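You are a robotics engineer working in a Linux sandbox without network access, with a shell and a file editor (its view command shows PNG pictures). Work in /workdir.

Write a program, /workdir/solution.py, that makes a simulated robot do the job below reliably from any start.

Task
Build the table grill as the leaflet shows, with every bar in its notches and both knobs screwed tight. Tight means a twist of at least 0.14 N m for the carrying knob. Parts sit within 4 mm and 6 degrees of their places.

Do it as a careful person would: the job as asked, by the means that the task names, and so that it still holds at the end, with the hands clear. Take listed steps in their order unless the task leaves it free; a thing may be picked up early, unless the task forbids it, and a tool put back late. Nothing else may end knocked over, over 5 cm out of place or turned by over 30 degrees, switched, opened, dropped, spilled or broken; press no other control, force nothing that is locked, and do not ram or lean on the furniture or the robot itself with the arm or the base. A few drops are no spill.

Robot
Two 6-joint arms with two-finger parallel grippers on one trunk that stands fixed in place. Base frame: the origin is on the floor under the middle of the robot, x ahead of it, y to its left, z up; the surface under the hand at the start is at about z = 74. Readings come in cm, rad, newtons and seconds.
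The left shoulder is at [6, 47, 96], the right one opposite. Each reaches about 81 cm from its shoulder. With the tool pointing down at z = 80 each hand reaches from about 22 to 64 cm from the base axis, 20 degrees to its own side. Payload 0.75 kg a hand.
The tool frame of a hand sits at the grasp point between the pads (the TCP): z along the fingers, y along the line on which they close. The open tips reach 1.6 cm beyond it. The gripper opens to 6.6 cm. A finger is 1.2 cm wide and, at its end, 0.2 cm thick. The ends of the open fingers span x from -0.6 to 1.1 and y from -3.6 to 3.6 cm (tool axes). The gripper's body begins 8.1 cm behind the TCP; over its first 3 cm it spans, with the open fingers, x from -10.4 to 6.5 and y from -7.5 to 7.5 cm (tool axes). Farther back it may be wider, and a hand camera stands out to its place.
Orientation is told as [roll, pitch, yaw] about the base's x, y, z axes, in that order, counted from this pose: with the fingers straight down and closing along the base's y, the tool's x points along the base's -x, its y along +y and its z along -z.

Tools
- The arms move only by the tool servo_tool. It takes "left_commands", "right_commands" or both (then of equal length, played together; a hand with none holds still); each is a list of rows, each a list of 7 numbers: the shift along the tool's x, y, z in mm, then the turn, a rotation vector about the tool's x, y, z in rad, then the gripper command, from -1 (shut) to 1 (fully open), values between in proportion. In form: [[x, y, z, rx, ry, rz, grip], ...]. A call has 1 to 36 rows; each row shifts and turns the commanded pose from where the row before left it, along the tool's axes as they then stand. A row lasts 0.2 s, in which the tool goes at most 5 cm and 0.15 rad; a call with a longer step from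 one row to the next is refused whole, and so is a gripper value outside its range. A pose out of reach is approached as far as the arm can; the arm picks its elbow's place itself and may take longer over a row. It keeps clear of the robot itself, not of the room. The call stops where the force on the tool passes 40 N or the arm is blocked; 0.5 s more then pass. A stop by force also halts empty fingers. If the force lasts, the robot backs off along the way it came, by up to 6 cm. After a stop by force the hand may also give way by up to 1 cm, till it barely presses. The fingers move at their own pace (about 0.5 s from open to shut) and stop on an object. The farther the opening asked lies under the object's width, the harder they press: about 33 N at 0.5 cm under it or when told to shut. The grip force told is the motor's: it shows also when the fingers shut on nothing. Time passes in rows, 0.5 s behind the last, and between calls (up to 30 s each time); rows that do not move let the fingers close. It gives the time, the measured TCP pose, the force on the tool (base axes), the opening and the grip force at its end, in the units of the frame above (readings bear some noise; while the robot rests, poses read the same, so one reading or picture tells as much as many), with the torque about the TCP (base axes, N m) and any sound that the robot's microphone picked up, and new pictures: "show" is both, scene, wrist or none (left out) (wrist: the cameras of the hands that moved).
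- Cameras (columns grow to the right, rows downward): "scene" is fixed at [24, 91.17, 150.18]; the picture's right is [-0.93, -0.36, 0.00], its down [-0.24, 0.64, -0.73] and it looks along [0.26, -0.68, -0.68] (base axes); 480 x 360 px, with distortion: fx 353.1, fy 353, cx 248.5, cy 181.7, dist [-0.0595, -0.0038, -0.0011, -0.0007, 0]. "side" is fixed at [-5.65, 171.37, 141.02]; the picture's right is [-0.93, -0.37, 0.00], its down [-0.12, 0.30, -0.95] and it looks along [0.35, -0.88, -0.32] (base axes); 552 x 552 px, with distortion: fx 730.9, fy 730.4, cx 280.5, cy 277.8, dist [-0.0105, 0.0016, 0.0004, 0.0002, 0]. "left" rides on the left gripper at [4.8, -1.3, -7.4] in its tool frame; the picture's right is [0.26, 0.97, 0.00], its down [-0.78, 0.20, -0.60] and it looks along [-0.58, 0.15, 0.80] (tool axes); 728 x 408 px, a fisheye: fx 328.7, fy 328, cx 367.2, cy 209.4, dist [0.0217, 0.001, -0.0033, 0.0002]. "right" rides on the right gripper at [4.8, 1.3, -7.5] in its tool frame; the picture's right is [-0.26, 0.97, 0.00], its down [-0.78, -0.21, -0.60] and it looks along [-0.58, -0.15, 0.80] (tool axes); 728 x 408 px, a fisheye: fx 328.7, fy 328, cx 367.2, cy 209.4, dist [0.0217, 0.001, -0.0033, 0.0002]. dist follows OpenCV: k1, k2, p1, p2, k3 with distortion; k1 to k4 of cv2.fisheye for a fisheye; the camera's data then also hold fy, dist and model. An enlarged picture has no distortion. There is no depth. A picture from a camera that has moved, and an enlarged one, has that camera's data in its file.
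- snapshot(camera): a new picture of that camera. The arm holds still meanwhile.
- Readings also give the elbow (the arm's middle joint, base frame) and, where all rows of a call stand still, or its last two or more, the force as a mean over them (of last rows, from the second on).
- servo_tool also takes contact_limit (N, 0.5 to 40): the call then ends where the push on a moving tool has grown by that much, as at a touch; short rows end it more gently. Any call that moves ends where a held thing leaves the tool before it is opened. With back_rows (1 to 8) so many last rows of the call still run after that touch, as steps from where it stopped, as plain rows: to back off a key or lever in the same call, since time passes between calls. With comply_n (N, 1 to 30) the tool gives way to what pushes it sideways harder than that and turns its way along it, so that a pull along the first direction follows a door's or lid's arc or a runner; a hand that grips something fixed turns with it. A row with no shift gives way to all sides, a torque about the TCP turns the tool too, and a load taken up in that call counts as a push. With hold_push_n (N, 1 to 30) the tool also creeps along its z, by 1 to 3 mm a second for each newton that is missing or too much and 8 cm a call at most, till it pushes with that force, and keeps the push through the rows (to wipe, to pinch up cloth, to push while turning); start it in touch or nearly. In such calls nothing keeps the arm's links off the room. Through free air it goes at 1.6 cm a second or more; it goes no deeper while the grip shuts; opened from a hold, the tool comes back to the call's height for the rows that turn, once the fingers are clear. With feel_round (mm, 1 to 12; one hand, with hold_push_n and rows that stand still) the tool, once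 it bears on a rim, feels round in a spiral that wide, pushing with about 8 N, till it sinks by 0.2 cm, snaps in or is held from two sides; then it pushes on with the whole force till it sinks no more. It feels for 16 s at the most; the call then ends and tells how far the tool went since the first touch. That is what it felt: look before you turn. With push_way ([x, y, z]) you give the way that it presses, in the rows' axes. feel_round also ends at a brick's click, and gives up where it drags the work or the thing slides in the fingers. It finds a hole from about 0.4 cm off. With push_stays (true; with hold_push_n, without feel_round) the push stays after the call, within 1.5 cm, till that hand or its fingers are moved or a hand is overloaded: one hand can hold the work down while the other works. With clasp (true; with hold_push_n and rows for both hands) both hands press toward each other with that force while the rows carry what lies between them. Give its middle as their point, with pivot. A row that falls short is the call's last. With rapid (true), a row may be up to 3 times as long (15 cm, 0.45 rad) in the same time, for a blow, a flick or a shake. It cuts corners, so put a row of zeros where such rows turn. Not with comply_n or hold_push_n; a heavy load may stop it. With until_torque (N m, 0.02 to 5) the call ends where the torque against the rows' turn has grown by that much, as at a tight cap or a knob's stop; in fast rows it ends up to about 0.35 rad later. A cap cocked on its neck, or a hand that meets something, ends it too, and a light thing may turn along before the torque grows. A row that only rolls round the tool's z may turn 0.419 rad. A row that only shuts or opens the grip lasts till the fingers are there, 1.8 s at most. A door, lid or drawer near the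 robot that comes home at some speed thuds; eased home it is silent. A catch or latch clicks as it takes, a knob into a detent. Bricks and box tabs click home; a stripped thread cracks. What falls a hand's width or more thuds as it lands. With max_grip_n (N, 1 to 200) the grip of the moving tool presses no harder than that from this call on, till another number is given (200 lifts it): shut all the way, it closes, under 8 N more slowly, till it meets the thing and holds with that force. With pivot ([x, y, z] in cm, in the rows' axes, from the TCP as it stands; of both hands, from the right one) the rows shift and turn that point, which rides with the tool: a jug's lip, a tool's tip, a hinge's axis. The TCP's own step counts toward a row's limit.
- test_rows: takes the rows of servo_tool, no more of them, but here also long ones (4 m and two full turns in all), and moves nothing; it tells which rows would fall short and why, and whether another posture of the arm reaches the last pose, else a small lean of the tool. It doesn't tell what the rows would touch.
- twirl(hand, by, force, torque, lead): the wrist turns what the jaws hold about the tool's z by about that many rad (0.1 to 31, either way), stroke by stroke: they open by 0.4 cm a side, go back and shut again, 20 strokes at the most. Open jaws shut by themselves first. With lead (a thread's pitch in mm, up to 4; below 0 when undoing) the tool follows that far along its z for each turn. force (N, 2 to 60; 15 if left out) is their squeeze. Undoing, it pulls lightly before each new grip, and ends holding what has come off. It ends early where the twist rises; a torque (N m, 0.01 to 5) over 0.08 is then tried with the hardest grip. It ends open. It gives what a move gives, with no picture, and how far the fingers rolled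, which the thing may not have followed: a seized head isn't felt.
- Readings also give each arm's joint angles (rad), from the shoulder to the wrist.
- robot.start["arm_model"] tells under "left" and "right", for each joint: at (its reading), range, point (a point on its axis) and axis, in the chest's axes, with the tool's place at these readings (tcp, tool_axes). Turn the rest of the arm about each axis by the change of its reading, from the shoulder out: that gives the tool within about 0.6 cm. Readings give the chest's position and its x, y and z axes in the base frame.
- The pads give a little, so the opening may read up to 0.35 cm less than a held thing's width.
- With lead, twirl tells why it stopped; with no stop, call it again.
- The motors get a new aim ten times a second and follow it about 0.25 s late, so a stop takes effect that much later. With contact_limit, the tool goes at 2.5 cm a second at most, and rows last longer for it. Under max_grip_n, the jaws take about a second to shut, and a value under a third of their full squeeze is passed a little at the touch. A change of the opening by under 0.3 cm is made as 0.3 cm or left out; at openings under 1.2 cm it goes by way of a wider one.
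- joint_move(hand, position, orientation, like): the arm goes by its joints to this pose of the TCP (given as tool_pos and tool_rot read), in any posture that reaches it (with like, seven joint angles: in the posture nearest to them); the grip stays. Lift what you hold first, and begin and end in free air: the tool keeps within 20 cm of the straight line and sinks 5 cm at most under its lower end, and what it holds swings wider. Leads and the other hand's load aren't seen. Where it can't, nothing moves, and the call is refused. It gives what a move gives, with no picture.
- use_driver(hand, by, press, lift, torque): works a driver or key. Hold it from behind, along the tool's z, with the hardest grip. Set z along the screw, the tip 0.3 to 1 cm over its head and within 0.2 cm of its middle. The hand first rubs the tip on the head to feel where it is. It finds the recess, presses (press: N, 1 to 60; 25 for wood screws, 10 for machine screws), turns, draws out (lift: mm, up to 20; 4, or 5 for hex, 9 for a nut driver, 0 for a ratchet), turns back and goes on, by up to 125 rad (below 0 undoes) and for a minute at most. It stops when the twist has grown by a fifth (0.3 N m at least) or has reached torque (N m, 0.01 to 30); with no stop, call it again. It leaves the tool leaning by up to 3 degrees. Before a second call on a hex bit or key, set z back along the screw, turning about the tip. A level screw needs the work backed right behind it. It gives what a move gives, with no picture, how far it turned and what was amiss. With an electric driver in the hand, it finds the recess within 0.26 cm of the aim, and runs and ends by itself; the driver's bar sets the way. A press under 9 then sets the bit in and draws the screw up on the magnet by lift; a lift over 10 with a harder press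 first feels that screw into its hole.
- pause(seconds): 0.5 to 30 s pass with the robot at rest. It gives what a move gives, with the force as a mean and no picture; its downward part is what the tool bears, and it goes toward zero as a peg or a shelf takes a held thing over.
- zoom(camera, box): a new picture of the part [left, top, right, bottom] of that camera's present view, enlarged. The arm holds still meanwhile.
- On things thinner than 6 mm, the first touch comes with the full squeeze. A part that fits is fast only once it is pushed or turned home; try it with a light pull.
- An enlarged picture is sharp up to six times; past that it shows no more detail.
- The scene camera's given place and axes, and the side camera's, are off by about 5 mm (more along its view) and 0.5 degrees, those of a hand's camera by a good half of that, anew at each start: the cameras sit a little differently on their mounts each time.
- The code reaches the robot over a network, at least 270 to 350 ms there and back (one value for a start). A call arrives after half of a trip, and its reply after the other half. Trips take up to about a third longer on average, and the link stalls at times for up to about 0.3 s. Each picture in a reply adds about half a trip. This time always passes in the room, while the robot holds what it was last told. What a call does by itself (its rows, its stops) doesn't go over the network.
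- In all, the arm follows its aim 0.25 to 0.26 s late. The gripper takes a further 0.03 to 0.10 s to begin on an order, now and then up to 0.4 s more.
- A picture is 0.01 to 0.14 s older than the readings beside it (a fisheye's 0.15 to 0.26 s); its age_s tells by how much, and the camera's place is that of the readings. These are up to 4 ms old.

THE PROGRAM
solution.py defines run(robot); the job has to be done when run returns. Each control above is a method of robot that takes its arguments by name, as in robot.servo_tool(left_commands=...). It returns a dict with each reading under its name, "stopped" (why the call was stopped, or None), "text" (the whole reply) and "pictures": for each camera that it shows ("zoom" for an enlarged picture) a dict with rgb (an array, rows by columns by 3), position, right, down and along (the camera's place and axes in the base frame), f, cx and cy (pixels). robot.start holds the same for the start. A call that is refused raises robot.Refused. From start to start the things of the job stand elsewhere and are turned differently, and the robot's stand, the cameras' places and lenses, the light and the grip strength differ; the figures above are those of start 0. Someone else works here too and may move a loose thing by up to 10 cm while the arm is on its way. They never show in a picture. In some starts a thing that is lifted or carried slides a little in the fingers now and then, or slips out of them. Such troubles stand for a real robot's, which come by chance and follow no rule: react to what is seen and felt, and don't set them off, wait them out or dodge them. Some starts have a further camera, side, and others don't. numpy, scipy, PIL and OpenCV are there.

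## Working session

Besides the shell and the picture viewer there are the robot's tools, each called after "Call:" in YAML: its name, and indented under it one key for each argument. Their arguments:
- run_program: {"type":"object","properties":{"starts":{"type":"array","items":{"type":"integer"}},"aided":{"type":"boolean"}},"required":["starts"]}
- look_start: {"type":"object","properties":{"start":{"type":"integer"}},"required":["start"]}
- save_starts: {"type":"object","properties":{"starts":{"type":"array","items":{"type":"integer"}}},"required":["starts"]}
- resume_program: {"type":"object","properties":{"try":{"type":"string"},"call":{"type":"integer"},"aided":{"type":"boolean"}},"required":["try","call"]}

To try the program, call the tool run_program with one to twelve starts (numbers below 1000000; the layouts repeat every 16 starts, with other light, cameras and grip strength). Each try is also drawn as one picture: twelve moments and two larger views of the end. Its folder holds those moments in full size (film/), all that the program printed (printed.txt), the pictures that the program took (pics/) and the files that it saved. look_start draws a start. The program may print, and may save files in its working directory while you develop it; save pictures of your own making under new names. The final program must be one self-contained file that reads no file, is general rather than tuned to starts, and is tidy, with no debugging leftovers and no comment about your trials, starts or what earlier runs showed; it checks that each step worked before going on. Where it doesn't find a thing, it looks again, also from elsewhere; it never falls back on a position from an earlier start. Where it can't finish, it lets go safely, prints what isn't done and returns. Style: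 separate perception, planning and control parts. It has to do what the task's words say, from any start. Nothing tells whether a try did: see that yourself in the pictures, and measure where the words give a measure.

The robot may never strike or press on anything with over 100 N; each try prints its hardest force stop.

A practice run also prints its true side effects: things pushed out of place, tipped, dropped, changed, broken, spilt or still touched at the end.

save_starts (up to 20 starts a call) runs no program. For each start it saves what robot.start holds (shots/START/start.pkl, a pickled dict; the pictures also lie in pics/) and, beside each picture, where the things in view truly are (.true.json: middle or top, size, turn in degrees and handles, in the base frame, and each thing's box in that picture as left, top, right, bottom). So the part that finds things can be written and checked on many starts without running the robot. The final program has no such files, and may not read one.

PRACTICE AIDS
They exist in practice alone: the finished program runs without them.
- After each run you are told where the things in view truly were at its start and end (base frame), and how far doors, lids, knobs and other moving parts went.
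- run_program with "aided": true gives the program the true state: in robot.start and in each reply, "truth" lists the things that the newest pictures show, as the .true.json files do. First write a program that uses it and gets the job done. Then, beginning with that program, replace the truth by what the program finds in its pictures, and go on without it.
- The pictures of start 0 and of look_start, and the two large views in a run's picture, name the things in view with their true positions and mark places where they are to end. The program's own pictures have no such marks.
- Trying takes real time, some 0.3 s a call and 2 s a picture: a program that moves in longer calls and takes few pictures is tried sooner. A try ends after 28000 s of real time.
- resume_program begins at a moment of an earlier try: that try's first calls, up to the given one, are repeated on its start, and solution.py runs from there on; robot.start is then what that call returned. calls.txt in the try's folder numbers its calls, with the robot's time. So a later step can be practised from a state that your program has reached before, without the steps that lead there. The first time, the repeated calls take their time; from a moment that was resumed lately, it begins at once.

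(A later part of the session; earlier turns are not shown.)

```bash
cd /workdir && cat dev/src/30_measure.py
```

```text
# ======================================================================================
# Perception: pictures, and measuring a pose by fitting a model's edges to them
# ======================================================================================

class View:
    """A picture from a hand camera, with its lens, its pose T and what stands in its way."""

    def __init__(self, picture, side, read, gap, balls):
        self.rgb = picture["rgb"]
        self.side, self.read, self.gap, self.balls = side, read, round(gap, 1), balls
        self.size = np.array(self.rgb.shape[1::-1])
        self.lens = picture.get("dist") if picture.get("model") == "fisheye" else None
        self.focal = np.array([picture["f"], picture.get("fy", picture["f"])])
        self.centre = np.array([picture["cx"], picture["cy"]]) + (0.0 if self.lens is None else 0.5)
        self.T = self.mount = np.eye(4)
        self.tone = cv2.GaussianBlur(8 * np.sqrt(self.rgb.astype("f4") + 4), (0, 0), 0.8)
        rng = np.random.default_rng(0)
        spots = rng.uniform(0.2 * self.size, 0.8 * self.size, (400, 2))
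        self.noise = max(0.08, float(np.median(self.profiles(spots, unit(rng.normal(size=(400, 2))), 3, 3.0))))

    @property
    def eye(self):
        return self.T[:3, 3]

    def distortion(self, angle):
        return 1 + sum(k * angle ** (2 * i + 2) for i, k in enumerate(self.lens))

    def pixels(self, X):
        C = (X - self.eye) @ self.T[:3, :3]
        if self.lens is None:
            return C[..., :2] / np.maximum(C[..., 2:], 1e-3) * self.focal + self.centre
        radius = np.hypot(C[..., 0], C[..., 1]) + 1e-9
        angle = np.minimum(np.arctan2(radius, C[..., 2]), 1.5)
        return C[..., :2] * (angle * self.distortion(angle) / radius)[..., None] * self.focal + self.centre

    def rays(self, pixels):
        xy = (pixels - self.centre) / self.focal
        if self.lens is not None:
            radius = np.linalg.norm(xy, axis=1) + 1e-9
            angle = np.minimum(radius / self.distortion(radius / self.distortion(radius)), 1.5)
            xy = xy * (np.tan(angle) / radius)[:, None]
        return unit(np.c_[xy, np.ones(len(xy))]) @ self.T[:3, :3].T

    def frames(self, pixels, margin=4):
        inside = ((pixels > margin) & (pixels < self.size - 1 - margin)).all(-1)
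        return inside if self.lens is None else inside & (np.linalg.norm(pixels - self.centre, axis=-1) < 345)

    def shows(self, X, others=()):
        """Which points lie in the picture and behind neither the robot nor one of the other things."""
        shown = self.frames(self.pixels(X))
        shown[shown] = in_sight(X[shown], self.T @ inv(self.mount), self.mount, self.gap, self.balls, others)
        return shown

    def profiles(self, pixels, normals, reach, length):
        """The strength of an edge across each pixel's normal, at the offsets -reach to reach."""
        tangents = np.c_[-normals[:, 1], normals[:, 0]] * np.reshape(length, (-1, 1))
        across = np.arange(-reach - 1, reach + 2)[None, :, None] * normals[:, None]
        total = 0
        for along in (-1, -0.5, 0, 0.5, 1):
            at = ((pixels + along * tangents)[:, None] + across).astype("f4")
            total = total + cv2.remap(self.tone, at, None, cv2.INTER_LINEAR, borderMode=cv2.BORDER_REPLICATE)
        slope = (total[:, 2:] - total[:, :-2]) / 10
        grey = slope.mean(2)
        return np.sqrt(grey ** 2 + ((slope - grey[..., None]) ** 2).sum(2))


def in_sight(X, tool, mount, gap, balls, others):
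    """Which points a hand's camera sees past its own fingers, the other arm's balls and the other things."""
    eye = (tool @ mount)[:3, 3]
    seen = np.ones(len(X), bool)
    bodies = [(fingers(gap), tool, 0.1)] if gap >= 0 else []
    for body, T, grow in bodies + [(thing.shape, thing.T, 0.04) for thing in others]:
        back = inv(T)
        seen[seen] = ~body.hides(apply(back, eye), apply(back, X[seen]), grow)
    if len(balls):
        rays, centres = X[seen] - eye, balls[:, :3] - eye
        square, dots = (rays * rays).sum(1)[:, None], rays @ centres.T
        along = np.clip(dots / square, 0, 1)
        seen[seen] = ((centres * centres).sum(1) - 2 * along * dots + along ** 2 * square > (balls[:, 3] + 0.1) ** 2).all(1)
    return seen


class Outline:
    """The edge samples of a shape that show in one view, and how they move with the shape."""

    def __init__(self, view, shape, T, others, most=700):
        index = shape.visible(apply(inv(T), view.eye))
        index = index[view.shows(apply(T, shape.points[index]), others)]
        if len(index) > most:
            index = np.random.default_rng(0).choice(index, most, replace=False)
        self.view, self.points = view, shape.points[index]
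        self.steps = shape.directions[index] * shape.spacing[index, None]
        self.put(T)

    def __len__(self):
        return len(self.points)

    def put(self, T):
        X = apply(T, self.points)
        self.pixels = self.view.pixels(X)
        tangents = (self.view.pixels(X + 0.02 * self.steps @ T[:3, :3].T) - self.pixels) / 0.02
        self.length = np.linalg.norm(tangents, axis=1)
        self.normals = unit(np.c_[tangents[:, 1], -tangents[:, 0]])
        shift = np.stack([((self.view.pixels(X + 0.01 * axis) - self.pixels) * self.normals).sum(1) / 0.01
                          for axis in T[:3, :3].T], 1)
        self.jacobian = np.c_[shift, np.cross(self.points, shift)]
        self.weight = np.minimum(1, self.length / 4)

    def profiles(self, reach):
        return self.view.profiles(self.pixels, self.normals, reach, np.clip(self.length / 2, 1, 5))

    def nearest_edges(self, spread):
        """For each sample the offset in pixels of the best edge near by, and its weight."""
        reach = int(3 * spread) + 2
        strength = self.profiles(reach)
        before, here, after = strength[:, :-2], strength[:, 1:-1], strength[:, 2:]
        offset = np.arange(1 - reach, reach) + np.clip(
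            0.5 * (before - after) / np.minimum(before - 2 * here + after, -1e-6), -0.5, 0.5)
        clear = np.maximum(here / self.view.noise - 2, 0)
        clear /= clear + 3
        score = np.where((here >= before) & (here > after), clear * np.exp(-0.5 * (offset / spread) ** 2), 0)
        best = np.arange(len(score)), score.argmax(1)
        return offset[best], np.where(score[best] > 1e-3, clear[best], 0) * self.weight


@dataclass
class Fit:
    """A measured pose, the share of the model's edges found there, and the covariance of its twist."""
    T: np.ndarray
    share: float = 0.0
    count: int = 0
    covariance: np.ndarray = field(default_factory=lambda: np.eye(6))

    def error_at(self, points):
        """The largest standard error among these points of the model."""
        slopes = [np.c_[np.eye(3), np.cross(np.eye(3), point).T] for point in points]
        return max(math.sqrt(np.trace(J @ self.covariance @ J.T)) for J in slopes)


def freedom(shift, turn, frame=None):
    """How a pose may be off: a column for each standard error, given in a frame of the model."""
    spread = np.diag(np.r_[np.broadcast_to(shift, 3), np.broadcast_to(turn, 3)])
    return spread if frame is None else adjoint(frame) @ spread


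def search_edges(outlines, T0, free, rng):
    """Anneals toward the pose whose outline lies on the most edges; returns it in standard errors."""
    z, width = np.zeros(free.shape[1]), 1.0
    while True:
        for outline in outlines:
            outline.put(T0 @ twist(free @ z))
        tables, blurs = [], []
        for outline in outlines:
            J = outline.jacobian @ free
            spread = width * math.sqrt((J * J).sum(1).mean())
            blur = max(0.8, spread / 4)
            reach = int(min(90, 3 * spread + 6 * blur))
            strength = outline.profiles(reach)
            strength = cv2.GaussianBlur(strength / (strength + 1.0 + 3 * outline.view.noise), (0, 1), blur)
            strength -= 0.7 * cv2.GaussianBlur(strength, (0, 1), 6 * blur)
            some = rng.permutation(len(J))[:300]
            tables.append((J[some].astype("f4"), (strength * outline.weight[:, None])[some] * len(J) / len(some), reach))
            blurs.append(blur)
        mean, covariance = np.zeros(len(z)), np.eye(len(z)) * width ** 2
        for _ in range(3):
            trials = rng.multivariate_normal(mean, covariance, 900)
            score = -0.002 * sum(map(len, outlines)) * ((z + trials) ** 2).sum(1)
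            for J, strength, reach in tables:
                column = np.clip(np.rint(trials.astype("f4") @ J.T).astype(int) + reach, 0, 2 * reach)
                score += strength[np.arange(len(J)), column].sum(1)
            best = trials[np.argsort(-score)[:30]]
            mean, covariance = best.mean(0), 1.5 * np.cov(best.T) + 1e-4 * width ** 2 * np.eye(len(z))
        z, width = z + mean, width * 0.45
        if max(blurs) < 1.3:
            return z


def fit(shape, T0, free, views, others=(), tries=2):
    """Measures a shape's pose near T0.  With no tries it only settles on the nearest edges."""
    def outlines_at(T):
        return [outline for outline in (Outline(view, shape, T, others) for view in views) if len(outline) > 5]

    best, first, rng = Fit(T0), outlines_at(T0), np.random.default_rng(0)
    for attempt in range(tries + 1 if first else 0):
        z = search_edges(first, T0, free, rng) if attempt else np.zeros(free.shape[1])
        outlines = outlines_at(T0 @ twist(free @ z)) if attempt else first
        if not outlines:
            continue
        for spread in (3.0, 2.0, 1.4, 1.0, 1.0):
            for outline in outlines:
                outline.put(T0 @ twist(free @ z))
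            offset, weight = (np.concatenate(part) for part in zip(*(o.nearest_edges(spread) for o in outlines)))
            J, step = np.concatenate([outline.jacobian for outline in outlines]) @ free, np.zeros(len(z))
            for scale in (1.0, 0.7, 0.5, 0.5):
                robust = weight / (1 + ((offset - J @ step) / (scale * spread)) ** 2) ** 2 / spread ** 2
                information = J.T @ (J * robust[:, None]) + np.eye(len(z))
                step = np.linalg.solve(information, J.T @ (robust * offset) - z)
            z = z + step
        expected = np.concatenate([outline.weight for outline in outlines])
        share = np.minimum(2 * weight, expected) @ np.exp(-0.5 * (offset / 0.8) ** 2) / expected.sum()
        if share > best.share:
            best = Fit(T0 @ twist(free @ z), share, len(offset), free @ np.linalg.inv(information) @ free.T)
    return best


# ======================================================================================
# Perception: where the arms and their cameras truly are
# ======================================================================================

class Calibration:
    """The errors of one arm: joint offsets, sag under its own weight, and the camera's mount."""
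    SPREAD = np.r_[0.02, 0.008, 0.01, 0.03, 0.035, 0.05, [0.0015, 0.003, 0.008, 0.008], [0.04] * 3, [0.003] * 3]

    def __init__(self, side, mount):
        self.side, self.measured_mount, self.errors = side, mount, np.zeros(len(self.SPREAD))

    @property
    def mount(self):
        return self.measured_mount @ twist(self.errors[10:])

    def offsets(self, q):
        return self.errors[:6] + np.r_[0, self.errors[6:10], 0] * gravity_torques(self.side, q)

    def camera(self, read):
        return tool_pose(self.side, read + self.offsets(read)) @ self.mount

    def place(self, view):
        view.T, view.mount = self.camera(view.read), self.mount
        return view

    def measure_mount(self, views):
        """Finds the camera's place on the hand from the fingers in its pictures."""
        found = []
        for view in views:
            ends = Shape(finger_solids(view.gap, whole=False), 0.12, lambda X: X[:, 2] > (-2.6 + 2.0 * (X[:, 0] > 1.2)))
            gap, balls, view.gap, view.balls = view.gap, view.balls, -1, ()
            seen = fit(ends, view.T @ inv(self.mount), freedom(0.3, 0.005, self.mount), [view])
            view.gap, view.balls = gap, balls
            found.append((seen.share, untwist(inv(self.mount) @ inv(seen.T) @ view.T)))
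        top = max(share for share, _ in found)
        if top > 0.4:
            self.measured_mount = self.mount @ twist(np.median([d for share, d in found if share > 0.8 * top], axis=0))


def calibrate(calibrations, sightings):
    """Fits both arms' errors to sightings (view, fit) of the resting firebox; returns its pose."""
    relative = [inv(view.T) @ seen.T for view, seen in sightings]
    floors = [freedom(0.04, 0.0015, inv(T)) for T in relative]
    weights = [np.linalg.inv(np.linalg.cholesky(2 * seen.covariance + floor @ floor.T))
               for (_, seen), floor in zip(sightings, floors)]
    start = sightings[0][1].T
    spread = np.r_[Calibration.SPREAD, Calibration.SPREAD, 10, 10, 1]

    def misfits(z):
        errors = z * spread
        calibrations["left"].errors, calibrations["right"].errors = np.split(errors[:-3], 2)
        T = upright(start[0, 3] + errors[-3], start[1, 3] + errors[-2], yaw_of(start) + errors[-1])
        return T, np.array([W @ untwist(inv(T) @ calibrations[view.side].camera(view.read) @ Z)
                            for (view, _), Z, W in zip(sightings, relative, weights)])

    z = np.zeros(len(spread))
    for scale in (1000, 30, 8, 5):
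        misfit = misfits(z)[1]
        J = np.stack([(misfits(z + 1e-4 * step)[1] - misfit).ravel() / 1e-4 for step in np.eye(len(z))], 1)
        robust = np.repeat(1 / (1 + (misfit ** 2).sum(1) / scale ** 2), 6)
        z = z - np.linalg.solve(J.T @ (J * robust[:, None]) + np.eye(len(z)), J.T @ (robust * misfit.ravel()) + z)
    return misfits(z)[0]
```

```bash
cd /workdir && cat dev/src/40_detect.py dev/src/50_paths.py
```

```text
# ======================================================================================
# Perception: finding things by their colours on a map of the table
# ======================================================================================

CELL = 0.35
MAP_X, MAP_Y = np.arange(14, 88, CELL), np.arange(-78, 76, CELL)

# Ranges of log(red / green), log(blue / green) and log(green), counted from the table's own.
COLOURS = {
    "table": ((-0.08, 0.07), (-0.08, 0.07), (-1.2, 9)),
    "dark": ((0.06, 0.27), (0.02, 0.22), (-9, -0.45)),
    "steel": ((0.07, 0.40), (-0.03, 0.22), (-1.0, 9)),
    "white": ((0.07, 0.27), (0.02, 0.22), (-0.3, 9)),
    "wood": ((0.09, 0.65), (-0.48, 0.03), (-1.2, 9)),
    "blue": ((-9, 0.1), (0.22, 9), (-9, 9)),
    "red": ((0.62, 9), (-0.55, 0.15), (-9, 9)),
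    "brass": ((0.1, 9), (-9, -0.45), (-9, 9)),
}
COLOUR_OF = {"brick": "wood", "cup": "brass", "gutter": "steel", "frame": "red", "bearer": "steel", "bar": "blue",
             "back plate": "steel", "knob": "wood"}

# What the larger things look like from above: colour, height and rectangles (x0, x1, y0, y1).
PATCHES = {
    "firebox": [(colour, 3.2, [(-12.4, 12.4, -7, 8.4), (-2, 2, -11, -7)]) for colour in ("dark", "other")],
    "leaflet": [("white", 2.0, [(-21, 21, 1, 7)])],
    "rack": [("other", 0.5, [(-4.5, 4.5, -19.4, 2.1)]), ("wood", 2.2, [(-2.8, 2.8, -18.7, 2.1)]),
             ("red", 4.5, [(-6, 6, -4.8, 0.5)])],
}


def patches(kind, rest):
    if kind in PATCHES:
        return PATCHES[kind]
    corners = apply(rest, shape_of(kind).corners)
    (x0, y0, _), (x1, y1, top) = corners.min(0), corners.max(0)
    trim = 0.3 if kind in ("cup", "knob") else 0.1
    return [(COLOUR_OF[kind], 0.85 * top, [(x0 + trim, x1 - trim, y0 + trim, y1 - trim)])]


def stencil(rectangles, yaw):
    """Weights that add up to one over the turned rectangles and to minus one in a band round them."""
    half = int((np.hypot(*np.abs(rectangles).reshape(-1, 2, 2).max((0, 2))) + 2) / CELL)
    x, y = np.mgrid[-half:half + 1, -half:half + 1] * CELL
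    u, v = math.cos(yaw) * x + math.sin(yaw) * y, math.cos(yaw) * y - math.sin(yaw) * x
    outside = np.min([np.maximum(np.maximum(x0 - u, u - x1), np.maximum(y0 - v, v - y1))
                      for x0, x1, y0, y1 in rectangles], 0)
    inner, band = np.clip(0.5 - outside / CELL, 0, 1), np.clip(1.5 - np.abs(outside - 0.95) / CELL, 0, 1)
    return (inner / inner.sum() - 0.7 * band / band.sum()).astype("f4")


class Chart:
    """Some views laid over the table, with all that is already known painted out of them."""
    GRAIN = 4

    def __init__(self, views, known, table=None):
        self.views, self.known, self.ends, self.open, self.hues = views, [], [], [], []
        for view in views:
            pixels = np.stack(np.meshgrid(*[np.arange(self.GRAIN / 2, n, self.GRAIN) - 0.5 for n in view.size]), -1)
            rays = view.rays(pixels.reshape(-1, 2))
            ends = view.eye + rays * ((view.eye[2] - TABLE) / np.maximum(-rays[:, 2], 0.2))[:, None]
            shown = view.shows(ends) & ~STAND.hides(view.eye, ends) & (rays[:, 2] < -0.2)
            self.ends.append(ends)
            glare = cv2.resize((view.rgb[..., 1] > 243).astype("f4"), pixels.shape[1::-1], interpolation=cv2.INTER_AREA)
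            self.open.append(cv2.erode(shown.reshape(glare.shape).astype("f4"), np.ones((5, 5))) * (1 - 0.7 * glare))
            logs = np.log(cv2.GaussianBlur(view.rgb.astype("f4"), (0, 0), 0.8) + 8)
            hues = logs - logs[..., 1:2] * np.float32([1, 0, 1])
            self.hues.append(hues[..., [0, 2, 1]])
        for side in SHOULDERS:
            self.count_from_table([i for i, view in enumerate(views) if view.side == side])
        self.table = self.outline() if table is None else table
        for thing in known:
            self.paint_out(thing)

    def count_from_table(self, indices):
        """Takes the table's green, as this camera sees it, for the zero of the hues."""
        if indices:
            half = self.GRAIN // 2
            hues = np.concatenate([self.hues[i][half::self.GRAIN, half::self.GRAIN][self.open[i] > 0.5] for i in indices])
            green = hues[(hues[:, 0] + 0.6 * hues[:, 1] < -0.1) & (hues[:, 0] < 0) & (hues[:, 2] > 4.3)]
            for i in indices:
                self.hues[i] = self.hues[i] - (np.median(green, 0) if len(green) else np.float32([-0.15, -0.12, 5.3]))

    def paint_out(self, thing):
        self.known.append(thing)
        back = inv(thing.T)
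        for view, ends, mask in zip(self.views, self.ends, self.open):
            mask[thing.shape.hides(apply(back, view.eye), apply(back, ends), 0.25).reshape(mask.shape)] = 0

    def evidence(self, colour, height):
        """For each cell at this height, from 1 where it has the colour to -1 where it has not."""
        if colour == "other":
            return -self.evidence("table", height)
        cells = np.stack(np.meshgrid(MAP_X, MAP_Y, [TABLE + height], indexing="ij"), -1)[:, :, 0].astype("f4")
        low, high = np.float32(COLOURS[colour]).T
        total, weights = 0.0, 0.03
        for view, hues, mask in zip(self.views, self.hues, self.open):
            at = view.pixels(cells).astype("f4")
            seen = cv2.remap(hues, at, None, cv2.INTER_LINEAR)
            match = np.clip(0.5 + np.minimum(seen - low, high - seen) / np.float32([0.05, 0.05, 0.3]), 0, 1).prod(2)
            steep = (view.eye[2] - TABLE - height) / np.linalg.norm(cells - view.eye, axis=2)
            weight = cv2.remap(mask, (at + 0.5) / self.GRAIN - 0.5, None, cv2.INTER_NEAREST) * steep ** 4
            total, weights = total + weight * (2 * match - 1), weights + weight
        return (total / weights).astype("f4")

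    def candidates(self, kind, rest, count):
        """The poses, with their scores, at which the map looks most like this kind of thing."""
        layers = [(np.where(self.table > 1.2, self.evidence(colour, height), np.float32(-1)), rectangles)
                  for colour, height, rectangles in patches(kind, rest)]
        radius = shape_of(kind).radius
        yaws = np.arange(0, 2 * np.pi if kind in PATCHES else np.pi, min(0.4, 0.6 / radius))
        best, turn = np.full(layers[0][0].shape, -9, "f4"), np.zeros(layers[0][0].shape)
        for yaw in yaws:
            score = sum(cv2.filter2D(layer, -1, stencil(rectangles, yaw), borderType=cv2.BORDER_CONSTANT)
                        for layer, rectangles in layers) / (1.7 * len(layers))
            best, turn = np.maximum(best, score), np.where(score > best, yaw, turn)
        i, j = np.nonzero(best == ndimage.maximum_filter(best, 7))
        return [(best[i[n], j[n]], upright(MAP_X[i[n]], MAP_Y[j[n]], turn[i[n], j[n]]) @ rest)
                for n in np.argsort(-best[i, j])[:count]]

    def measure(self, shape, T, slack):
        """Fits a shape to the two views that show most of it; returns the better fit."""
        points = apply(T, shape.points[::1 + len(shape.points) // 60])
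        worth = [view.shows(points, self.known).mean() ** 2 / np.linalg.norm(view.eye - points.mean(0)) for view in self.views]
        fits = [fit(shape, T, resting_freedom(shape, T, slack), [self.views[i]], self.known) for i in np.argsort(worth)[-2:]]
        return max(fits, key=lambda seen: seen.share * min(1.0, seen.count / 40))

    def find(self, kind, count, rests=(UPRIGHT,), parts=(), slack=0.5):
        """Up to count things of a kind, each resting in one of these ways and bearing these (kind, pose) parts."""
        shape = shape_of(kind)
        if parts:
            shape = Shape(shape.solids + [solid.moved(T) for part, T in parts for solid in shape_of(part).solids], 0.6)
        rated, found = [], []
        for rest in rests:
            for score, T in self.candidates(kind, rest, count + 3):
                if score > (0.2 if kind in PATCHES else 0.35):
                    for flip in (0, np.pi) if kind == "firebox" else (0,):
                        seen = self.measure(shape, T @ upright(0, 0, flip, 0), slack)
                        if seen.share > 0.4:
                            rated.append((score + seen.share, laid_down(seen.T, rest)))
        for rating, T in sorted(rated, key=lambda pair: -pair[0]):
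            thing = Thing(kind, T)
            if len(found) < count and rating > 0.85 and not any(overlap(thing, other) for other in self.known):
                for new in [thing] + [Thing(part, T @ seat, carrier=thing) for part, seat in parts]:
                    self.paint_out(new)
                found.append(thing)
        return found

    def outline(self):
        """For each cell, how far it lies inside the table's outline."""
        labels = ndimage.label(ndimage.binary_opening(self.evidence("table", 0.0) > 0.1, iterations=2))[0]
        sizes = np.bincount(labels.ravel())
        cells = np.argwhere((labels > 0) & (sizes[labels] >= 0.1 * sizes[1:].max()))
        outline = cv2.fillConvexPoly(np.zeros(labels.shape, "u1"), cv2.convexHull(cells[:, ::-1].astype("i4")), 1)
        return ndimage.distance_transform_edt(np.pad(outline, 1))[1:-1, 1:-1] * CELL


def overlap(thing, other):
    """Whether a good part of a thing lies within another's bounds."""
    X = apply(inv(other.T) @ thing.T, thing.shape.points)
    return other.kind != "firebox" and ((X > other.shape.low - 0.1) & (X < other.shape.high + 0.1)).all(1).mean() > 0.15


def resting_freedom(shape, T, slack):
    """A resting thing may be off in the table's plane; the camera's error adds a little in the rest."""
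    return freedom([slack, slack, 0.15], [0.005, 0.005, slack / max(shape.radius, 5.0)], pose(T[:3, :3].T, shape.centre))


def laid_down(T, rest, z=TABLE):
    """The nearest pose in which a thing rests in the given way."""
    flat = T @ inv(rest)
    return upright(flat[0, 3], flat[1, 3], yaw_of(flat), z) @ rest


# ======================================================================================
# Planning: clearance, ways through free air, and viewpoints
# ======================================================================================

@dataclass
class Rig:
    """An arm as an obstacle: its opening, and points of what it holds in the tool's frame."""
    side: str
    gap: float = WIDE_OPEN
    load: np.ndarray = field(default_factory=lambda: np.zeros((0, 3)))

    def balls(self, q):
        held = apply(tool_pose(self.side, q), self.load)
        return np.r_[arm_balls(self.side, q, self.gap), np.c_[held, np.zeros(len(held))]]


class Obstacles:
    """The table, the robot's stand, some things, and balls that stand for the other arm."""

    def __init__(self, things, balls=()):
        self.bodies = [(thing.shape, inv(thing.T), thing.middle) for thing in things] + [(STAND, UPRIGHT, STAND.centre)]
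        self.balls = np.reshape(balls, (-1, 4))

    def clearance(self, balls, enough=3.0):
        """The least distance of a set of balls from anything, as far as it is under enough; or of each of many sets."""
        X, radii = balls[..., :3].reshape(-1, 3), balls[..., 3].ravel()
        gaps = np.minimum(enough, X[:, 2] - radii - TABLE)
        low, high = X.min(0) - radii.max() - enough, X.max(0) + radii.max() + enough
        for body, back, centre in self.bodies:
            if (centre + body.radius > low).all() and (centre - body.radius < high).all():
                local = X @ back[:3, :3].T + back[:3, 3]
                near = np.flatnonzero(np.maximum(body.low - local, local - body.high).max(1) - radii < gaps)
                if len(near):
                    gaps[near] = np.minimum(gaps[near], body.distance(local[near]) - radii[near])
        if len(self.balls):
            square = (X * X).sum(1)[:, None] - 2 * X @ self.balls[:, :3].T + (self.balls[:, :3] ** 2).sum(1)
            gaps = np.minimum(gaps, (np.sqrt(np.abs(square)) - self.balls[:, 3]).min(1) - radii - 1.5)
        return gaps.reshape(balls.shape[:-1]).min(-1)


def straight(side, A, B, step=1.0):
    """The postures along the straight way of the tool from A to B."""
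    turn = rotvec(A[:3, :3].T @ B[:3, :3])
    n = 1 + int(max(np.linalg.norm(B[:3, 3] - A[:3, 3]), 20 * np.linalg.norm(turn)) / step)
    return [joints_for(side, pose(A[:3, :3] @ rot(t * turn), A[:3, 3] + t * (B[:3, 3] - A[:3, 3])))
            for t in np.linspace(0, 1, n + 1)]


def sweep(a, b):
    """About how far the hand goes between two postures."""
    return float(np.linalg.norm((b - a) * [55, 55, 45, 20, 22, 12]))


def route(rig, start, goal, obstacles, margin=2.0):
    """A list of postures from start to goal that keeps clear of the obstacles, or None."""
    ends = [(q, obstacles.clearance(rig.balls(q))) for q in (start, goal)]

    def free(a, b):
        n = 2 + int(sweep(a, b) / 2.0)
        for t in sorted(np.linspace(0, 1, n)[1:-1], key=lambda t: abs(t - 0.5)):
            q = a + t * (b - a)
            needed = min([margin] + [room - 0.15 + 0.1 * sweep(q, end) for end, room in ends])
            if obstacles.clearance(rig.balls(q), margin) < needed:
                return False
        return True

    def raised(q):
        """The posture itself, and the ones above it that a free way leads to."""
        T, ways = tool_pose(rig.side, q), [[q]]
        inward = unit((SHOULDERS[rig.side] - T[:3, 3]) * [1, 1, 0])
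        for height in (4, 9, 15, 22):
            for back in (0, 3, 7):
                above = joints_for(rig.side, shifted(T, height * UP + back * inward))
                if joint_room(above) > 0 and free(ways[-1][-1], above):
                    ways.append(ways[-1] + [above])
                    break
        return ways

    if free(start, goal):
        return [start, goal]
    pairs = sorted(itertools.product(raised(start), raised(goal)), key=lambda pair: len(pair[0]) + len(pair[1]))
    for up, down in pairs[1:]:
        if free(up[-1], down[-1]):
            return up + down[::-1]
    rng = np.random.default_rng(0)
    for attempt in range(150):
        up, down = pairs[rng.integers(len(pairs))]
        via = (up[-1] + down[-1]) / 2 + rng.normal(size=6) * [0.3, 0.3, 0.3, 0.3, 0.3, 0.6] * (0.5 + attempt / 75) - [0, 0.3, 0, 0, 0, 0]
        if joint_room(via) > 0 and obstacles.clearance(rig.balls(via)) > margin and free(up[-1], via) and free(via, down[-1]):
            return up + [via] + down[::-1]
    return None


def aimed(side, mount, eye, target, rolls=24):
    """The postures in which the camera is at the eye and sees the target between the open fingers."""
    ray = mount[:3, :3] @ unit([0.03 if side == "right" else -0.03, 0.1, 1.0])
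    sight = unit(np.subtract(target, eye))
    R = rot(unit(np.cross(ray, sight)) * math.acos(np.clip(ray @ sight, -1, 1)))
    turns = [rot(sight * roll) @ R for roll in np.arange(rolls) * 2 * np.pi / rolls]
    postures = [joints_for(side, pose(R, eye - R @ mount[:3, 3])) for R in turns]
    return [q for q in postures if joint_room(q) > 0.08]


def bearing(azimuth, elevation):
    return np.array([math.cos(azimuth) * math.cos(elevation), math.sin(azimuth) * math.cos(elevation), math.sin(elevation)])
```

```bash
cd /workdir && cat dev/src/70_control.py dev/t_survey.py dev/lib.py
```

```text
# ======================================================================================
# Control
# ======================================================================================

class Arm:
    """One arm: its readings, its command, and what it holds.

    The joints are soft and stick: each stays put until its command leads it by a dead band.  The
    command is therefore sent that much ahead, with a bias that is learnt from every move.
    """
    BAND = np.array([0.0018, 0.0048, 0.0022, 0.002, 0.0026, 0.0016])
    BAND_PER_TORQUE = np.array([0.0, 0.0019, 0.0012, 0.0, 0.0, 0.0])
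    SAG_PER_TORQUE = np.array([0.0, -0.0012, -0.0006, 0.0, 0.0, 0.0])

    def __init__(self, side, start):
        self.side = side
        self.note(start)
        picture = start["pictures"][side]
        camera = pose(nearest_rotation(np.c_[picture["right"], picture["down"], picture["along"]]), picture["position"])
        self.calibration = Calibration(side, inv(tool_pose(side, self.read)) @ camera)
        self.command, self.way, self.bias = self.read.copy(), np.zeros(6), np.zeros(6)
        self.opening = WIDE_OPEN
        self.held, self.hold = None, None

    def note(self, reply):
        R = Rotation.from_euler("xyz", reply[self.side + "_tool_rot"]).as_matrix() @ FINGERS_DOWN
        self.read = joints_for(self.side, pose(R, reply[self.side + "_tool_pos"]))
        self.gap = max(0.0, reply[self.side + "_finger_gap"])

    @property
    def q(self):
        return self.read + self.calibration.offsets(self.read)

    @property
    def T(self):
        return tool_pose(self.side, self.q)

    @property
    def rig(self):
        if self.held is None:
            return Rig(self.side, self.gap)
        points = self.held.shape.points
        return Rig(self.side, self.gap, apply(self.hold, points[::1 + len(points) // 120]))

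    def band(self, read):
        return self.BAND + self.BAND_PER_TORQUE * np.abs(gravity_torques(self.side, read))

    def rest(self, read):
        """The command that would hold the joints at a reading if they had no friction."""
        return read + self.bias + self.SAG_PER_TORQUE * gravity_torques(self.side, read)

    def lead(self, postures):
        """The commands that take the joints through these postures, and the way each slides last."""
        commands, command, way, at = [], self.command, self.way, self.read
        for q in postures:
            goal = q - self.calibration.offsets(q)
            moves = np.abs(goal - at) > np.where((goal - at) * way > 0, 0.0002, 0.0008)
            way, at = np.where(moves, np.sign(goal - at), way), np.where(moves, goal, at)
            command = np.where(moves, self.rest(goal) + way * self.band(goal), command)
            commands.append(command)
        return commands, way

    def learn(self, before):
        """After a free move from the reading before: the joints that slid show their bias."""
        surplus = self.command - self.rest(self.read) - self.way * self.band(self.read)
        slid = np.abs(self.read - before) > 0.003
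        self.bias += 0.55 * surplus * (slid | (self.way * surplus > 0))


def paced(paths, speed):
    """Resamples the arms' paths, which have equally many postures, into rows that ease in and out."""
    lengths = 0
    for side, path in paths.items():
        poses = [tool_pose(side, q) for q in path]
        steps = [untwist(inv(A) @ B) for A, B in zip(poses, poses[1:])]
        lengths = np.maximum(lengths, [max(np.linalg.norm(d[:3]), 32 * np.linalg.norm(d[3:]), 20 * np.abs(b - a).max())
                                       for d, a, b in zip(steps, path, path[1:])])
    covered = np.r_[0, np.cumsum(lengths + 1e-9)]
    pace = np.ones(1)
    while speed * pace.sum() < covered[-1]:
        ramp = np.arange(len(pace) + 1)
        pace = np.minimum(1, np.minimum(0.35 * (ramp + 1), 0.12 * 2.0 ** ramp[::-1]))
    marks = np.cumsum(pace) / pace.sum() * covered[-1]
    return {side: np.stack([np.interp(marks, covered, joint) for joint in np.transpose(path)], 1)
            for side, path in paths.items()}


class Control:
    """Moves the arms and takes the pictures."""

    def __init__(self, robot):
        self.robot = robot
        self.arms = {side: Arm(side, robot.start) for side in SHOULDERS}

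    def other(self, arm):
        return self.arms["left" if arm.side == "right" else "right"]

    def note(self, reply):
        for arm in self.arms.values():
            arm.note(reply)
            if arm.held:
                arm.held.T = arm.T @ arm.hold
        return reply

    def send(self, commands, **options):
        """Plays the arms' joint commands as rows; returns why the robot stopped, or None."""
        arms = [self.arms[side] for side in commands]
        rows, before = [], [arm.command for arm in arms]
        for after in zip(*commands.values()):
            for parts in itertools.count(1):
                poses = [[tool_pose(arm.side, a + t * (b - a)) for t in np.linspace(0, 1, parts + 1)]
                         for arm, a, b in zip(arms, before, after)]
                steps = np.array([[untwist(inv(A) @ B) for A, B in zip(way, way[1:])] for way in poses])
                if np.linalg.norm(steps[..., :3], axis=-1).max() < 4.9 and np.linalg.norm(steps[..., 3:], axis=-1).max() < 0.147:
                    break
            rows += list(steps.transpose(1, 0, 2) * [10, 10, 10, 1, 1, 1])
            before = after
        for first in range(0, len(rows), 36):
            lists = {arm.side + "_commands": [row[i].tolist() + [2 * arm.opening / WIDE_OPEN - 1] for row in rows[first:first + 36]]
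                     for i, arm in enumerate(arms)}
            stopped = self.note(self.robot.servo_tool(**lists, **options))["stopped"]
            if stopped:
                for arm in arms:
                    arm.command, arm.way = arm.read.copy(), np.zeros(6)
                return stopped
        for arm, command in zip(arms, before):
            arm.command = command
        return None

    def follow(self, paths, speed=4.0, free=True):
        """Moves the arms along their paths at this many cm a row; free tells that nothing is touched."""
        commands, before = {}, {side: self.arms[side].read for side in paths}
        for side, postures in paced(paths, speed).items():
            arm = self.arms[side]
            commands[side], arm.way = arm.lead(postures)
            commands[side].append(commands[side][-1])
        stopped = self.send(commands)
        if stopped:
            raise Trouble(f"the arm was stopped: {stopped}")
        if free:
            for side in paths:
                self.arms[side].learn(before[side])

    def slide(self, arm, T, speed=1.5, free=True):
        """Moves the tool straight to a pose."""
        self.follow({arm.side: straight(arm.side, arm.T, T)}, speed, free)

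    def settle(self, arm, T, tolerance=0.06, tries=4):
        """Corrects the tool's pose until it is within the tolerance; returns what is left."""
        for attempt in range(tries + 1):
            off = untwist(inv(T) @ arm.T)
            left = math.hypot(np.linalg.norm(off[:3]), 8 * np.linalg.norm(off[3:]))
            if left < tolerance or attempt == tries:
                return left
            self.slide(arm, T, 1.0)

    def set_fingers(self, openings, force=200):
        for side, opening in openings.items():
            self.arms[side].opening = min(WIDE_OPEN, max(0.0, opening))
        self.send({side: [self.arms[side].command] * 2 for side in openings}, max_grip_n=force)

    def picture(self, arm, window=None):
        """A view from the arm's camera, enlarged where a window of its picture is given."""
        if window is None:
            picture = self.robot.snapshot(camera=arm.side)["pictures"][arm.side]
        else:
            picture = self.robot.zoom(camera=arm.side, box=[int(edge) for edge in window])["pictures"]["zoom"]
        other = self.other(arm)
        return arm.calibration.place(View(picture, arm.side, arm.read, arm.gap, arm_balls(other.side, other.q, other.gap)))


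import pickle, time
FB3 = (40.6, -1.7)
CLOSE = [('knob', 'left', np.array([23.97, 2.85, 75.8]), [(70, 28, 19, 55), (80, 55, 18, 55), (20, 80, 18, 55)]),
         ('leaf', 'left', np.array([68, 0, 86.]), [(115, 25, 42, 0), (150, 35, 42, 0)]),
         ('plat', 'left', np.array([17, 8, 83.]), [(50, 50, 28, 0)]),
         ('cup', 'right', np.array([23.3, -12.7, 75.8]), [(-80, 40, 19, 55), (-80, 80, 18, 55)]),
         ('gut', 'right', np.array([59.2, -45.5, 75]), [(170, 20, 24, 150), (170, 45, 22, 160), (-140, 30, 24, 130), (180, 70, 24, 150)]),
         ('leafr', 'right', np.array([68, 0, 86.]), [(-115, 25, 42, 0)])]
OB = []
def run(robot):
    OB[:] = []
    c = Control(robot); log = []; pics = []; t0 = time.time()
    follow = c.follow
    def logged(paths, speed=4.0, free=True):
        b = {s: (c.arms[s].read.copy(), c.arms[s].bias.copy()) for s in paths}
        follow(paths, speed, free)
        for s in paths:
            a = c.arms[s]; log.append(dict(side=s, before=b[s][0], bias=b[s][1], goal=paths[s][-1], read=a.read.copy(), u=a.command.copy(), way=a.way.copy()))
    c.follow = logged
    class Rec:
        def __getattr__(s, k):
            f = getattr(robot, k)
            if k not in ('snapshot', 'zoom'): return f
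            def g(**kw):
                r = f(**kw); s.last = list(r['pictures'].values())[0]; return r
            return g
    c.robot = Rec()
    def shot(arm, tag, window=None):
        v = c.picture(arm, window); p = dict(c.robot.last); p['rgb'] = cv2.imencode('.png', p['rgb'])[1]
        pics.append(dict(tag=tag, pic=p, side=v.side, read=v.read, gap=arm.gap, balls=v.balls)); return v
    def go(arm, q):
        o = c.other(arm); way = route(arm.rig, arm.q, q, Obstacles(OB, o.rig.balls(o.q)))
        if way is None: print('no route'); return False
        c.follow({arm.side: [a + t * (b - a) for a, b in zip(way, way[1:]) for t in np.linspace(0, 1, 12)]}); return True
    def look(arm, eye, target, roll, tag, zoom=0, low=88):
        qs = aimed(arm.side, arm.calibration.mount, np.array(eye, float), np.array(target, float))
        qs = [q for q in qs if tool_pose(arm.side, q)[2, 3] > low and Obstacles(OB).clearance(arm.rig.balls(q)) > 2]
        if not qs: print('no posture', tag); return
        q = min(qs, key=lambda q: abs(wrap(q[5] - q[0] - roll)) + .3 * abs(q[3]))
        if go(arm, q):
            v = shot(arm, tag)
            if zoom:
                p = np.clip(v.pixels(np.array(target, float)), zoom, v.size - zoom); shot(arm, 'Z' + tag, np.r_[p - zoom, p + zoom])
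    fb = [t for t in robot.start['truth'] if t['name'] == 'grill firebox'][0]; X = np.r_[fb['centre'][:2], 77]
    park = {s: joints_for(s, pose(FINGERS_DOWN @ about(2, 0), [30, 45 * k, 108])) for s, k in (('left', 1), ('right', -1))}
    go(c.arms['right'], park['right'])
    for side, k in (('left', 1), ('right', -1)):
        arm = c.arms[side]
        for i, (eye, tg) in enumerate([((28, 48, 112), (45, 56, 74)), ((40, 42, 112), (60, 50, 74)), ((25, 32, 112), (38, 36, 74)), ((40, 24, 112), (60, 28, 74)), ((25, 16, 112), (36, 17, 74)), ((27, 4, 114), (45, 0, 74))]):
            look(arm, np.multiply(eye, [1, k, 1]), np.multiply(tg, [1, k, 1]), 0, f'S{side[0]}{i}')
        home = math.atan2(k * 47 - X[1], 6 - X[0])
        for i, (az, el, d, roll) in enumerate([(.7, 1.0, 30, -.8), (0, 1.2, 32, .9), (-.7, .9, 30, 0), (0, .75, 30, -1.2), (.3, 1.1, 26, 1.6)]):
            look(arm, X + d * bearing(home + k * az, el), X, k * roll, f'C{side[0]}{i}')
        if abs(X[0] - FB3[0]) + abs(X[1] - FB3[1]) < .4:
            OB[:] = [Thing('firebox', upright(41.66, -2, -1.55)), Thing('brick', upright(26.9, 16.7, -.15)), Thing('brick', upright(25.5, 33, 0))] + [Thing(kind, upright(40, -18.5) @ T) for kind, T in RACK_SLOTS]
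            for name, s, P, views in CLOSE:
                if s == side:
                    for i, (az, el, d, z) in enumerate(views): look(arm, P + d * bearing(np.radians(az), np.radians(el)), P, 0, f'{name}{i}', z, 79)
            rng = np.random.default_rng(1)
            for i in range(5):
                while True:
                    T = pose(about(2, rng.uniform(-1.5, 1.5)) @ about(1, rng.uniform(-.5, .3)) @ FINGERS_DOWN, [rng.uniform(28, 45), k * rng.uniform(-8, 20), 92]); q = joints_for(side, shifted(T, 5 * UP))
                    if joint_room(q) > .08: break
                if i == 0: go(arm, joints_for(side, shifted(arm.T, 15 * UP)))
                go(arm, q); e = []
                for dz in (0, 0, 0, 0, -1, -2):
                    G = shifted(T, dz * UP); c.slide(arm, G, 1.0); d = untwist(inv(G) @ arm.T); w = arm.T[:3, 3] - G[:3, 3]; e.append('%.1f/%.1f/%.2f' % (10 * np.hypot(*w[:2]), 10 * w[2], np.degrees(np.linalg.norm(d[3:]))))
                print(side, *e)
        if side == 'left': go(arm, park[side])
    pickle.dump(dict(log=log, pics=pics, start=dict(robot.start)), open('survey.pkl', 'wb'))
import pickle,numpy as np,cv2,time,glob,os,sys
from sol import *
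np.set_printoptions(precision=2,suppress=True,linewidth=200)
def load(run,name='survey.pkl'):
    D=pickle.load(open(f'/workdir/runs/{run}/{name}','rb')); st=D['start']
    cal={s:Arm(s,st).calibration for s in SHOULDERS}; V={}
    for p in D['pics']:
        c=dict(p['pic']); c['rgb']=cv2.imdecode(c['rgb'],1)
        V[p['tag']]=cal[p['side']].place(View(c,p['side'],p['read'],p['gap'],p['balls']))
    return D,cal,V
NAMES={'grill firebox':'firebox','fire brick':'brick','end frame':'frame','notched bearer':'bearer','grill bar':'bar','grease cup':'cup','grease gutter':'gutter'}
def truth_things(truth):
    out=[]
    for t in truth:
        k=NAMES[t['name']]; yaw=np.radians(t['yaw'])
        if k!='firebox' and t['size'][1]>t['size'][0]+.5: yaw+=np.pi/2
        T=upright(*t['centre'][:2],yaw,t['centre'][2]-t['size'][2]/2 if k in('frame','bearer') else TABLE)
        if k=='firebox': T=T@pose(None,(0,1.26,0))
        out.append(Thing(k,T))
    return out
def layout(s): return truth_things(pickle.load(open('/workdir/dev/layouts.pkl','rb'))[s%16])
def draw(view,things,k=1,gamma=.75,crop=None,tag='',occl=True):
    im=(255*(view.rgb[:,:,::-1]/255.)**gamma).astype('u1'); im=cv2.resize(im,None,fx=k,fy=k,interpolation=cv2.INTER_CUBIC); P=[]
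    for i,t in enumerate(things):
        idx=t.shape.visible(apply(inv(t.T),view.eye)); X=apply(t.T,t.shape.points[idx])
        X=X[view.shows(X,[o for o in things if o is not t] if occl else [])]
        px=(view.pixels(X)+.5)*k-.5; P.append(px)
        for p in px: cv2.circle(im,(int(p[0]*16),int(p[1]*16)),10,[(0,0,255),(0,255,255),(255,0,255),(255,255,0)][i%4],-1,cv2.LINE_AA,4)
    if crop is not None and len(P[crop]):
        lo=np.maximum(P[crop].min(0)-30,0).astype(int); hi=(P[crop].max(0)+30).astype(int); im=im[lo[1]:hi[1],lo[0]:hi[0]].copy()
    cv2.putText(im,tag,(4,16),0,.55,(0,255,255),1); return im
def sheet(ims,cols=2,w=None,out='/workdir/v.png'):
    if w: ims=[cv2.resize(i,None,fx=w/max(i.shape[:2]),fy=w/max(i.shape[:2]),interpolation=cv2.INTER_AREA) for i in ims]
    H=max(i.shape[0] for i in ims); W=max(i.shape[1] for i in ims)
    ims=[np.pad(i,((0,H-i.shape[0]),(0,W-i.shape[1]),(0,0))) for i in ims]
    while len(ims)%cols: ims.append(np.zeros_like(ims[0]))
    cv2.imwrite(out,np.vstack([np.hstack(ims[i:i+cols]) for i in range(0,len(ims),cols)]))
def off(A,B): d=untwist(inv(A)@B); return np.r_[10*d[:3],np.degrees(d[3:])]
def calibrated(run):
    s=int(run.split('start')[1]); D,cal,V=load(run); L=layout(s); fb=[t for t in L if t.kind=='firebox'][0]
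    for side in cal: cal[side].measure_mount([v for k,v in V.items() if v.side==side and k[0]=='S'][:4])
    S=[]
    for k,v in V.items():
        cal[v.side].place(v)
        if k[0]=='C' or k in('Sl5','Sr5'):
            S.append((v,fit(shape_of('firebox'),fb.T,np.c_[freedom(.8,.03),freedom(.2,.02,inv(fb.T)@v.T)],[v],tries=3)))
    fb.T=calibrate(cal,S)
    for v in V.values(): cal[v.side].place(v)
    return D,cal,V,L
def ground(v,px,z=TABLE):
    r=v.rays(np.atleast_2d(px).astype(float)); return v.eye+r*((z-v.eye[2])/r[:,2])[:,None]
RUNS=sorted(os.path.basename(os.path.dirname(p)) for p in glob.glob('/workdir/runs/01[01]_*/survey.pkl'))
def cached(run):
    f=f'/workdir/runs/{run}/cal.pkl'
    if not os.path.exists(f):
        D,cal,V,L=calibrated(run); pickle.dump(({s:(c.measured_mount,c.errors) for s,c in cal.items()},[t.T for t in L if t.kind=='firebox'][0]),open(f,'wb'))
    D,cal,V=load(run); c,T=pickle.load(open(f,'rb')); L=layout(int(run.split('start')[1]))
    for s in cal: cal[s].measured_mount,cal[s].errors=c[s]
    for v in V.values(): cal[v.side].place(v)
    return D,cal,V,L,T
```

View /workdir/start0/pics/000_scene.png

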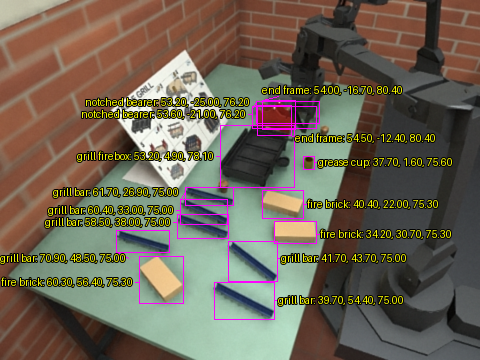

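```bash
cd /workdir/dev && cat lay.py d1.py; ls /workdir /workdir/runs/011_start16 /workdir/shots 2>/dev/null | head -80
```

```text
import pickle,json,glob,numpy as np,cv2
L={}
for s in range(16):
    seen=[]
    for f in glob.glob(f'/workdir/shots/{s}/pics/*.true.json'):
        j=json.load(open(f)); j=j if isinstance(j,list) else j.get('things',j)
        for t in j:
            if not any(t['name']==u['name'] and np.allclose(t['centre'],u['centre'],atol=.2) for u in seen): seen.append(t)
    L[s]=seen
pickle.dump(L,open('layouts.pkl','wb'))
if __name__=='__main__':
    ims=[]; k=3.6
    for s in range(16):
        im=np.full((int(75*k),int(135*k),3),235,'u1'); P=lambda x,y:(int((65-y)*k),int((85-x)*k))
        for sy in (47,-47): cv2.circle(im,P(6,sy),int(60*k),(170,170,170),1); cv2.circle(im,P(6,sy),int(74*k),(210,210,210),1)
        for x in (20,30,40,50,60,70): cv2.putText(im,str(x),(0,P(x,0)[1]),0,.3,(0,0,0))
        for t in L[s]:
            a=np.radians(t['yaw']); R=np.array([[np.cos(a),-np.sin(a)],[np.sin(a),np.cos(a)]]); w,h=t['size'][:2]
            c=np.array([[-w,-h],[w,-h],[w,h],[-w,h]])/2@R.T+t['centre'][:2]
            col={'grill firebox':(60,60,60),'fire brick':(90,170,220),'end frame':(0,0,220),'notched bearer':(120,120,120),'grill bar':(200,50,0),'grease cup':(0,200,200),'grease gutter':(150,150,0)}[t['name']]
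            cv2.fillPoly(im,[np.array([P(*p) for p in c])],col)
        cv2.putText(im,'%d (%d)'%(s,len(L[s])),(30,14),0,.5,(0,0,255)); cv2.rectangle(im,(0,0),(im.shape[1]-1,im.shape[0]-1),(0,0,0)); ims.append(im)
    cv2.imwrite('/workdir/v.png',np.vstack([np.hstack(ims[i:i+4]) for i in range(0,16,4)]))
from lib import *
for run in (sys.argv[1:] or RUNS):
    D,cal,V,L,T=cached(run); t0=time.time(); fr=sorted([t for t in L if t.kind=='frame'],key=lambda t:-t.T[1,3]); L.append(Thing('rack',shifted(fr[0].T,-UP)))
    ch=Chart(list(V.values()),[]); out=[]
    for kind,n in (('firebox',1),('leaflet',1),('rack',1),('brick',3),('bar',6),('cup',1),('knob',2),('gutter',1)):
        F=ch.find(kind,n,parts=RACK_SLOTS if kind=='rack' else (),slack=1. if kind in PATCHES else .5); tr=[t for t in L if t.kind==kind]
        out.append('%s %s%s'%(kind,'MISSING '*(n-len(F)),'%.1f'%max(min([np.linalg.norm(t.T[:2,3]-f.T[:2,3]) for f in F]) for t in tr) if tr and F else ' '.join('(%.0f,%.0f,%.0f)'%(*f.T[:2,3],np.degrees(yaw_of(f.T))) for f in F)))
    print(run[4:],*out,'%.0fs'%(time.time()-t0))
    pickle.dump((ch.known,ch.table),open(f'../runs/{run}/found.pkl','wb'))
/workdir:
__pycache__
dev
m0.png
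m1.png
mont.py
pics
runs
shots
solution.py
start0
v.png
v2.png

/workdir/runs/011_start16:
cal.pkl
calls.txt
film
film.png
found.pkl
pics
printed.txt
solution.py
survey.pkl

/workdir/shots:
0
1
10
11
12
13
14
15
2
3
4
5
6
7
8
9
```

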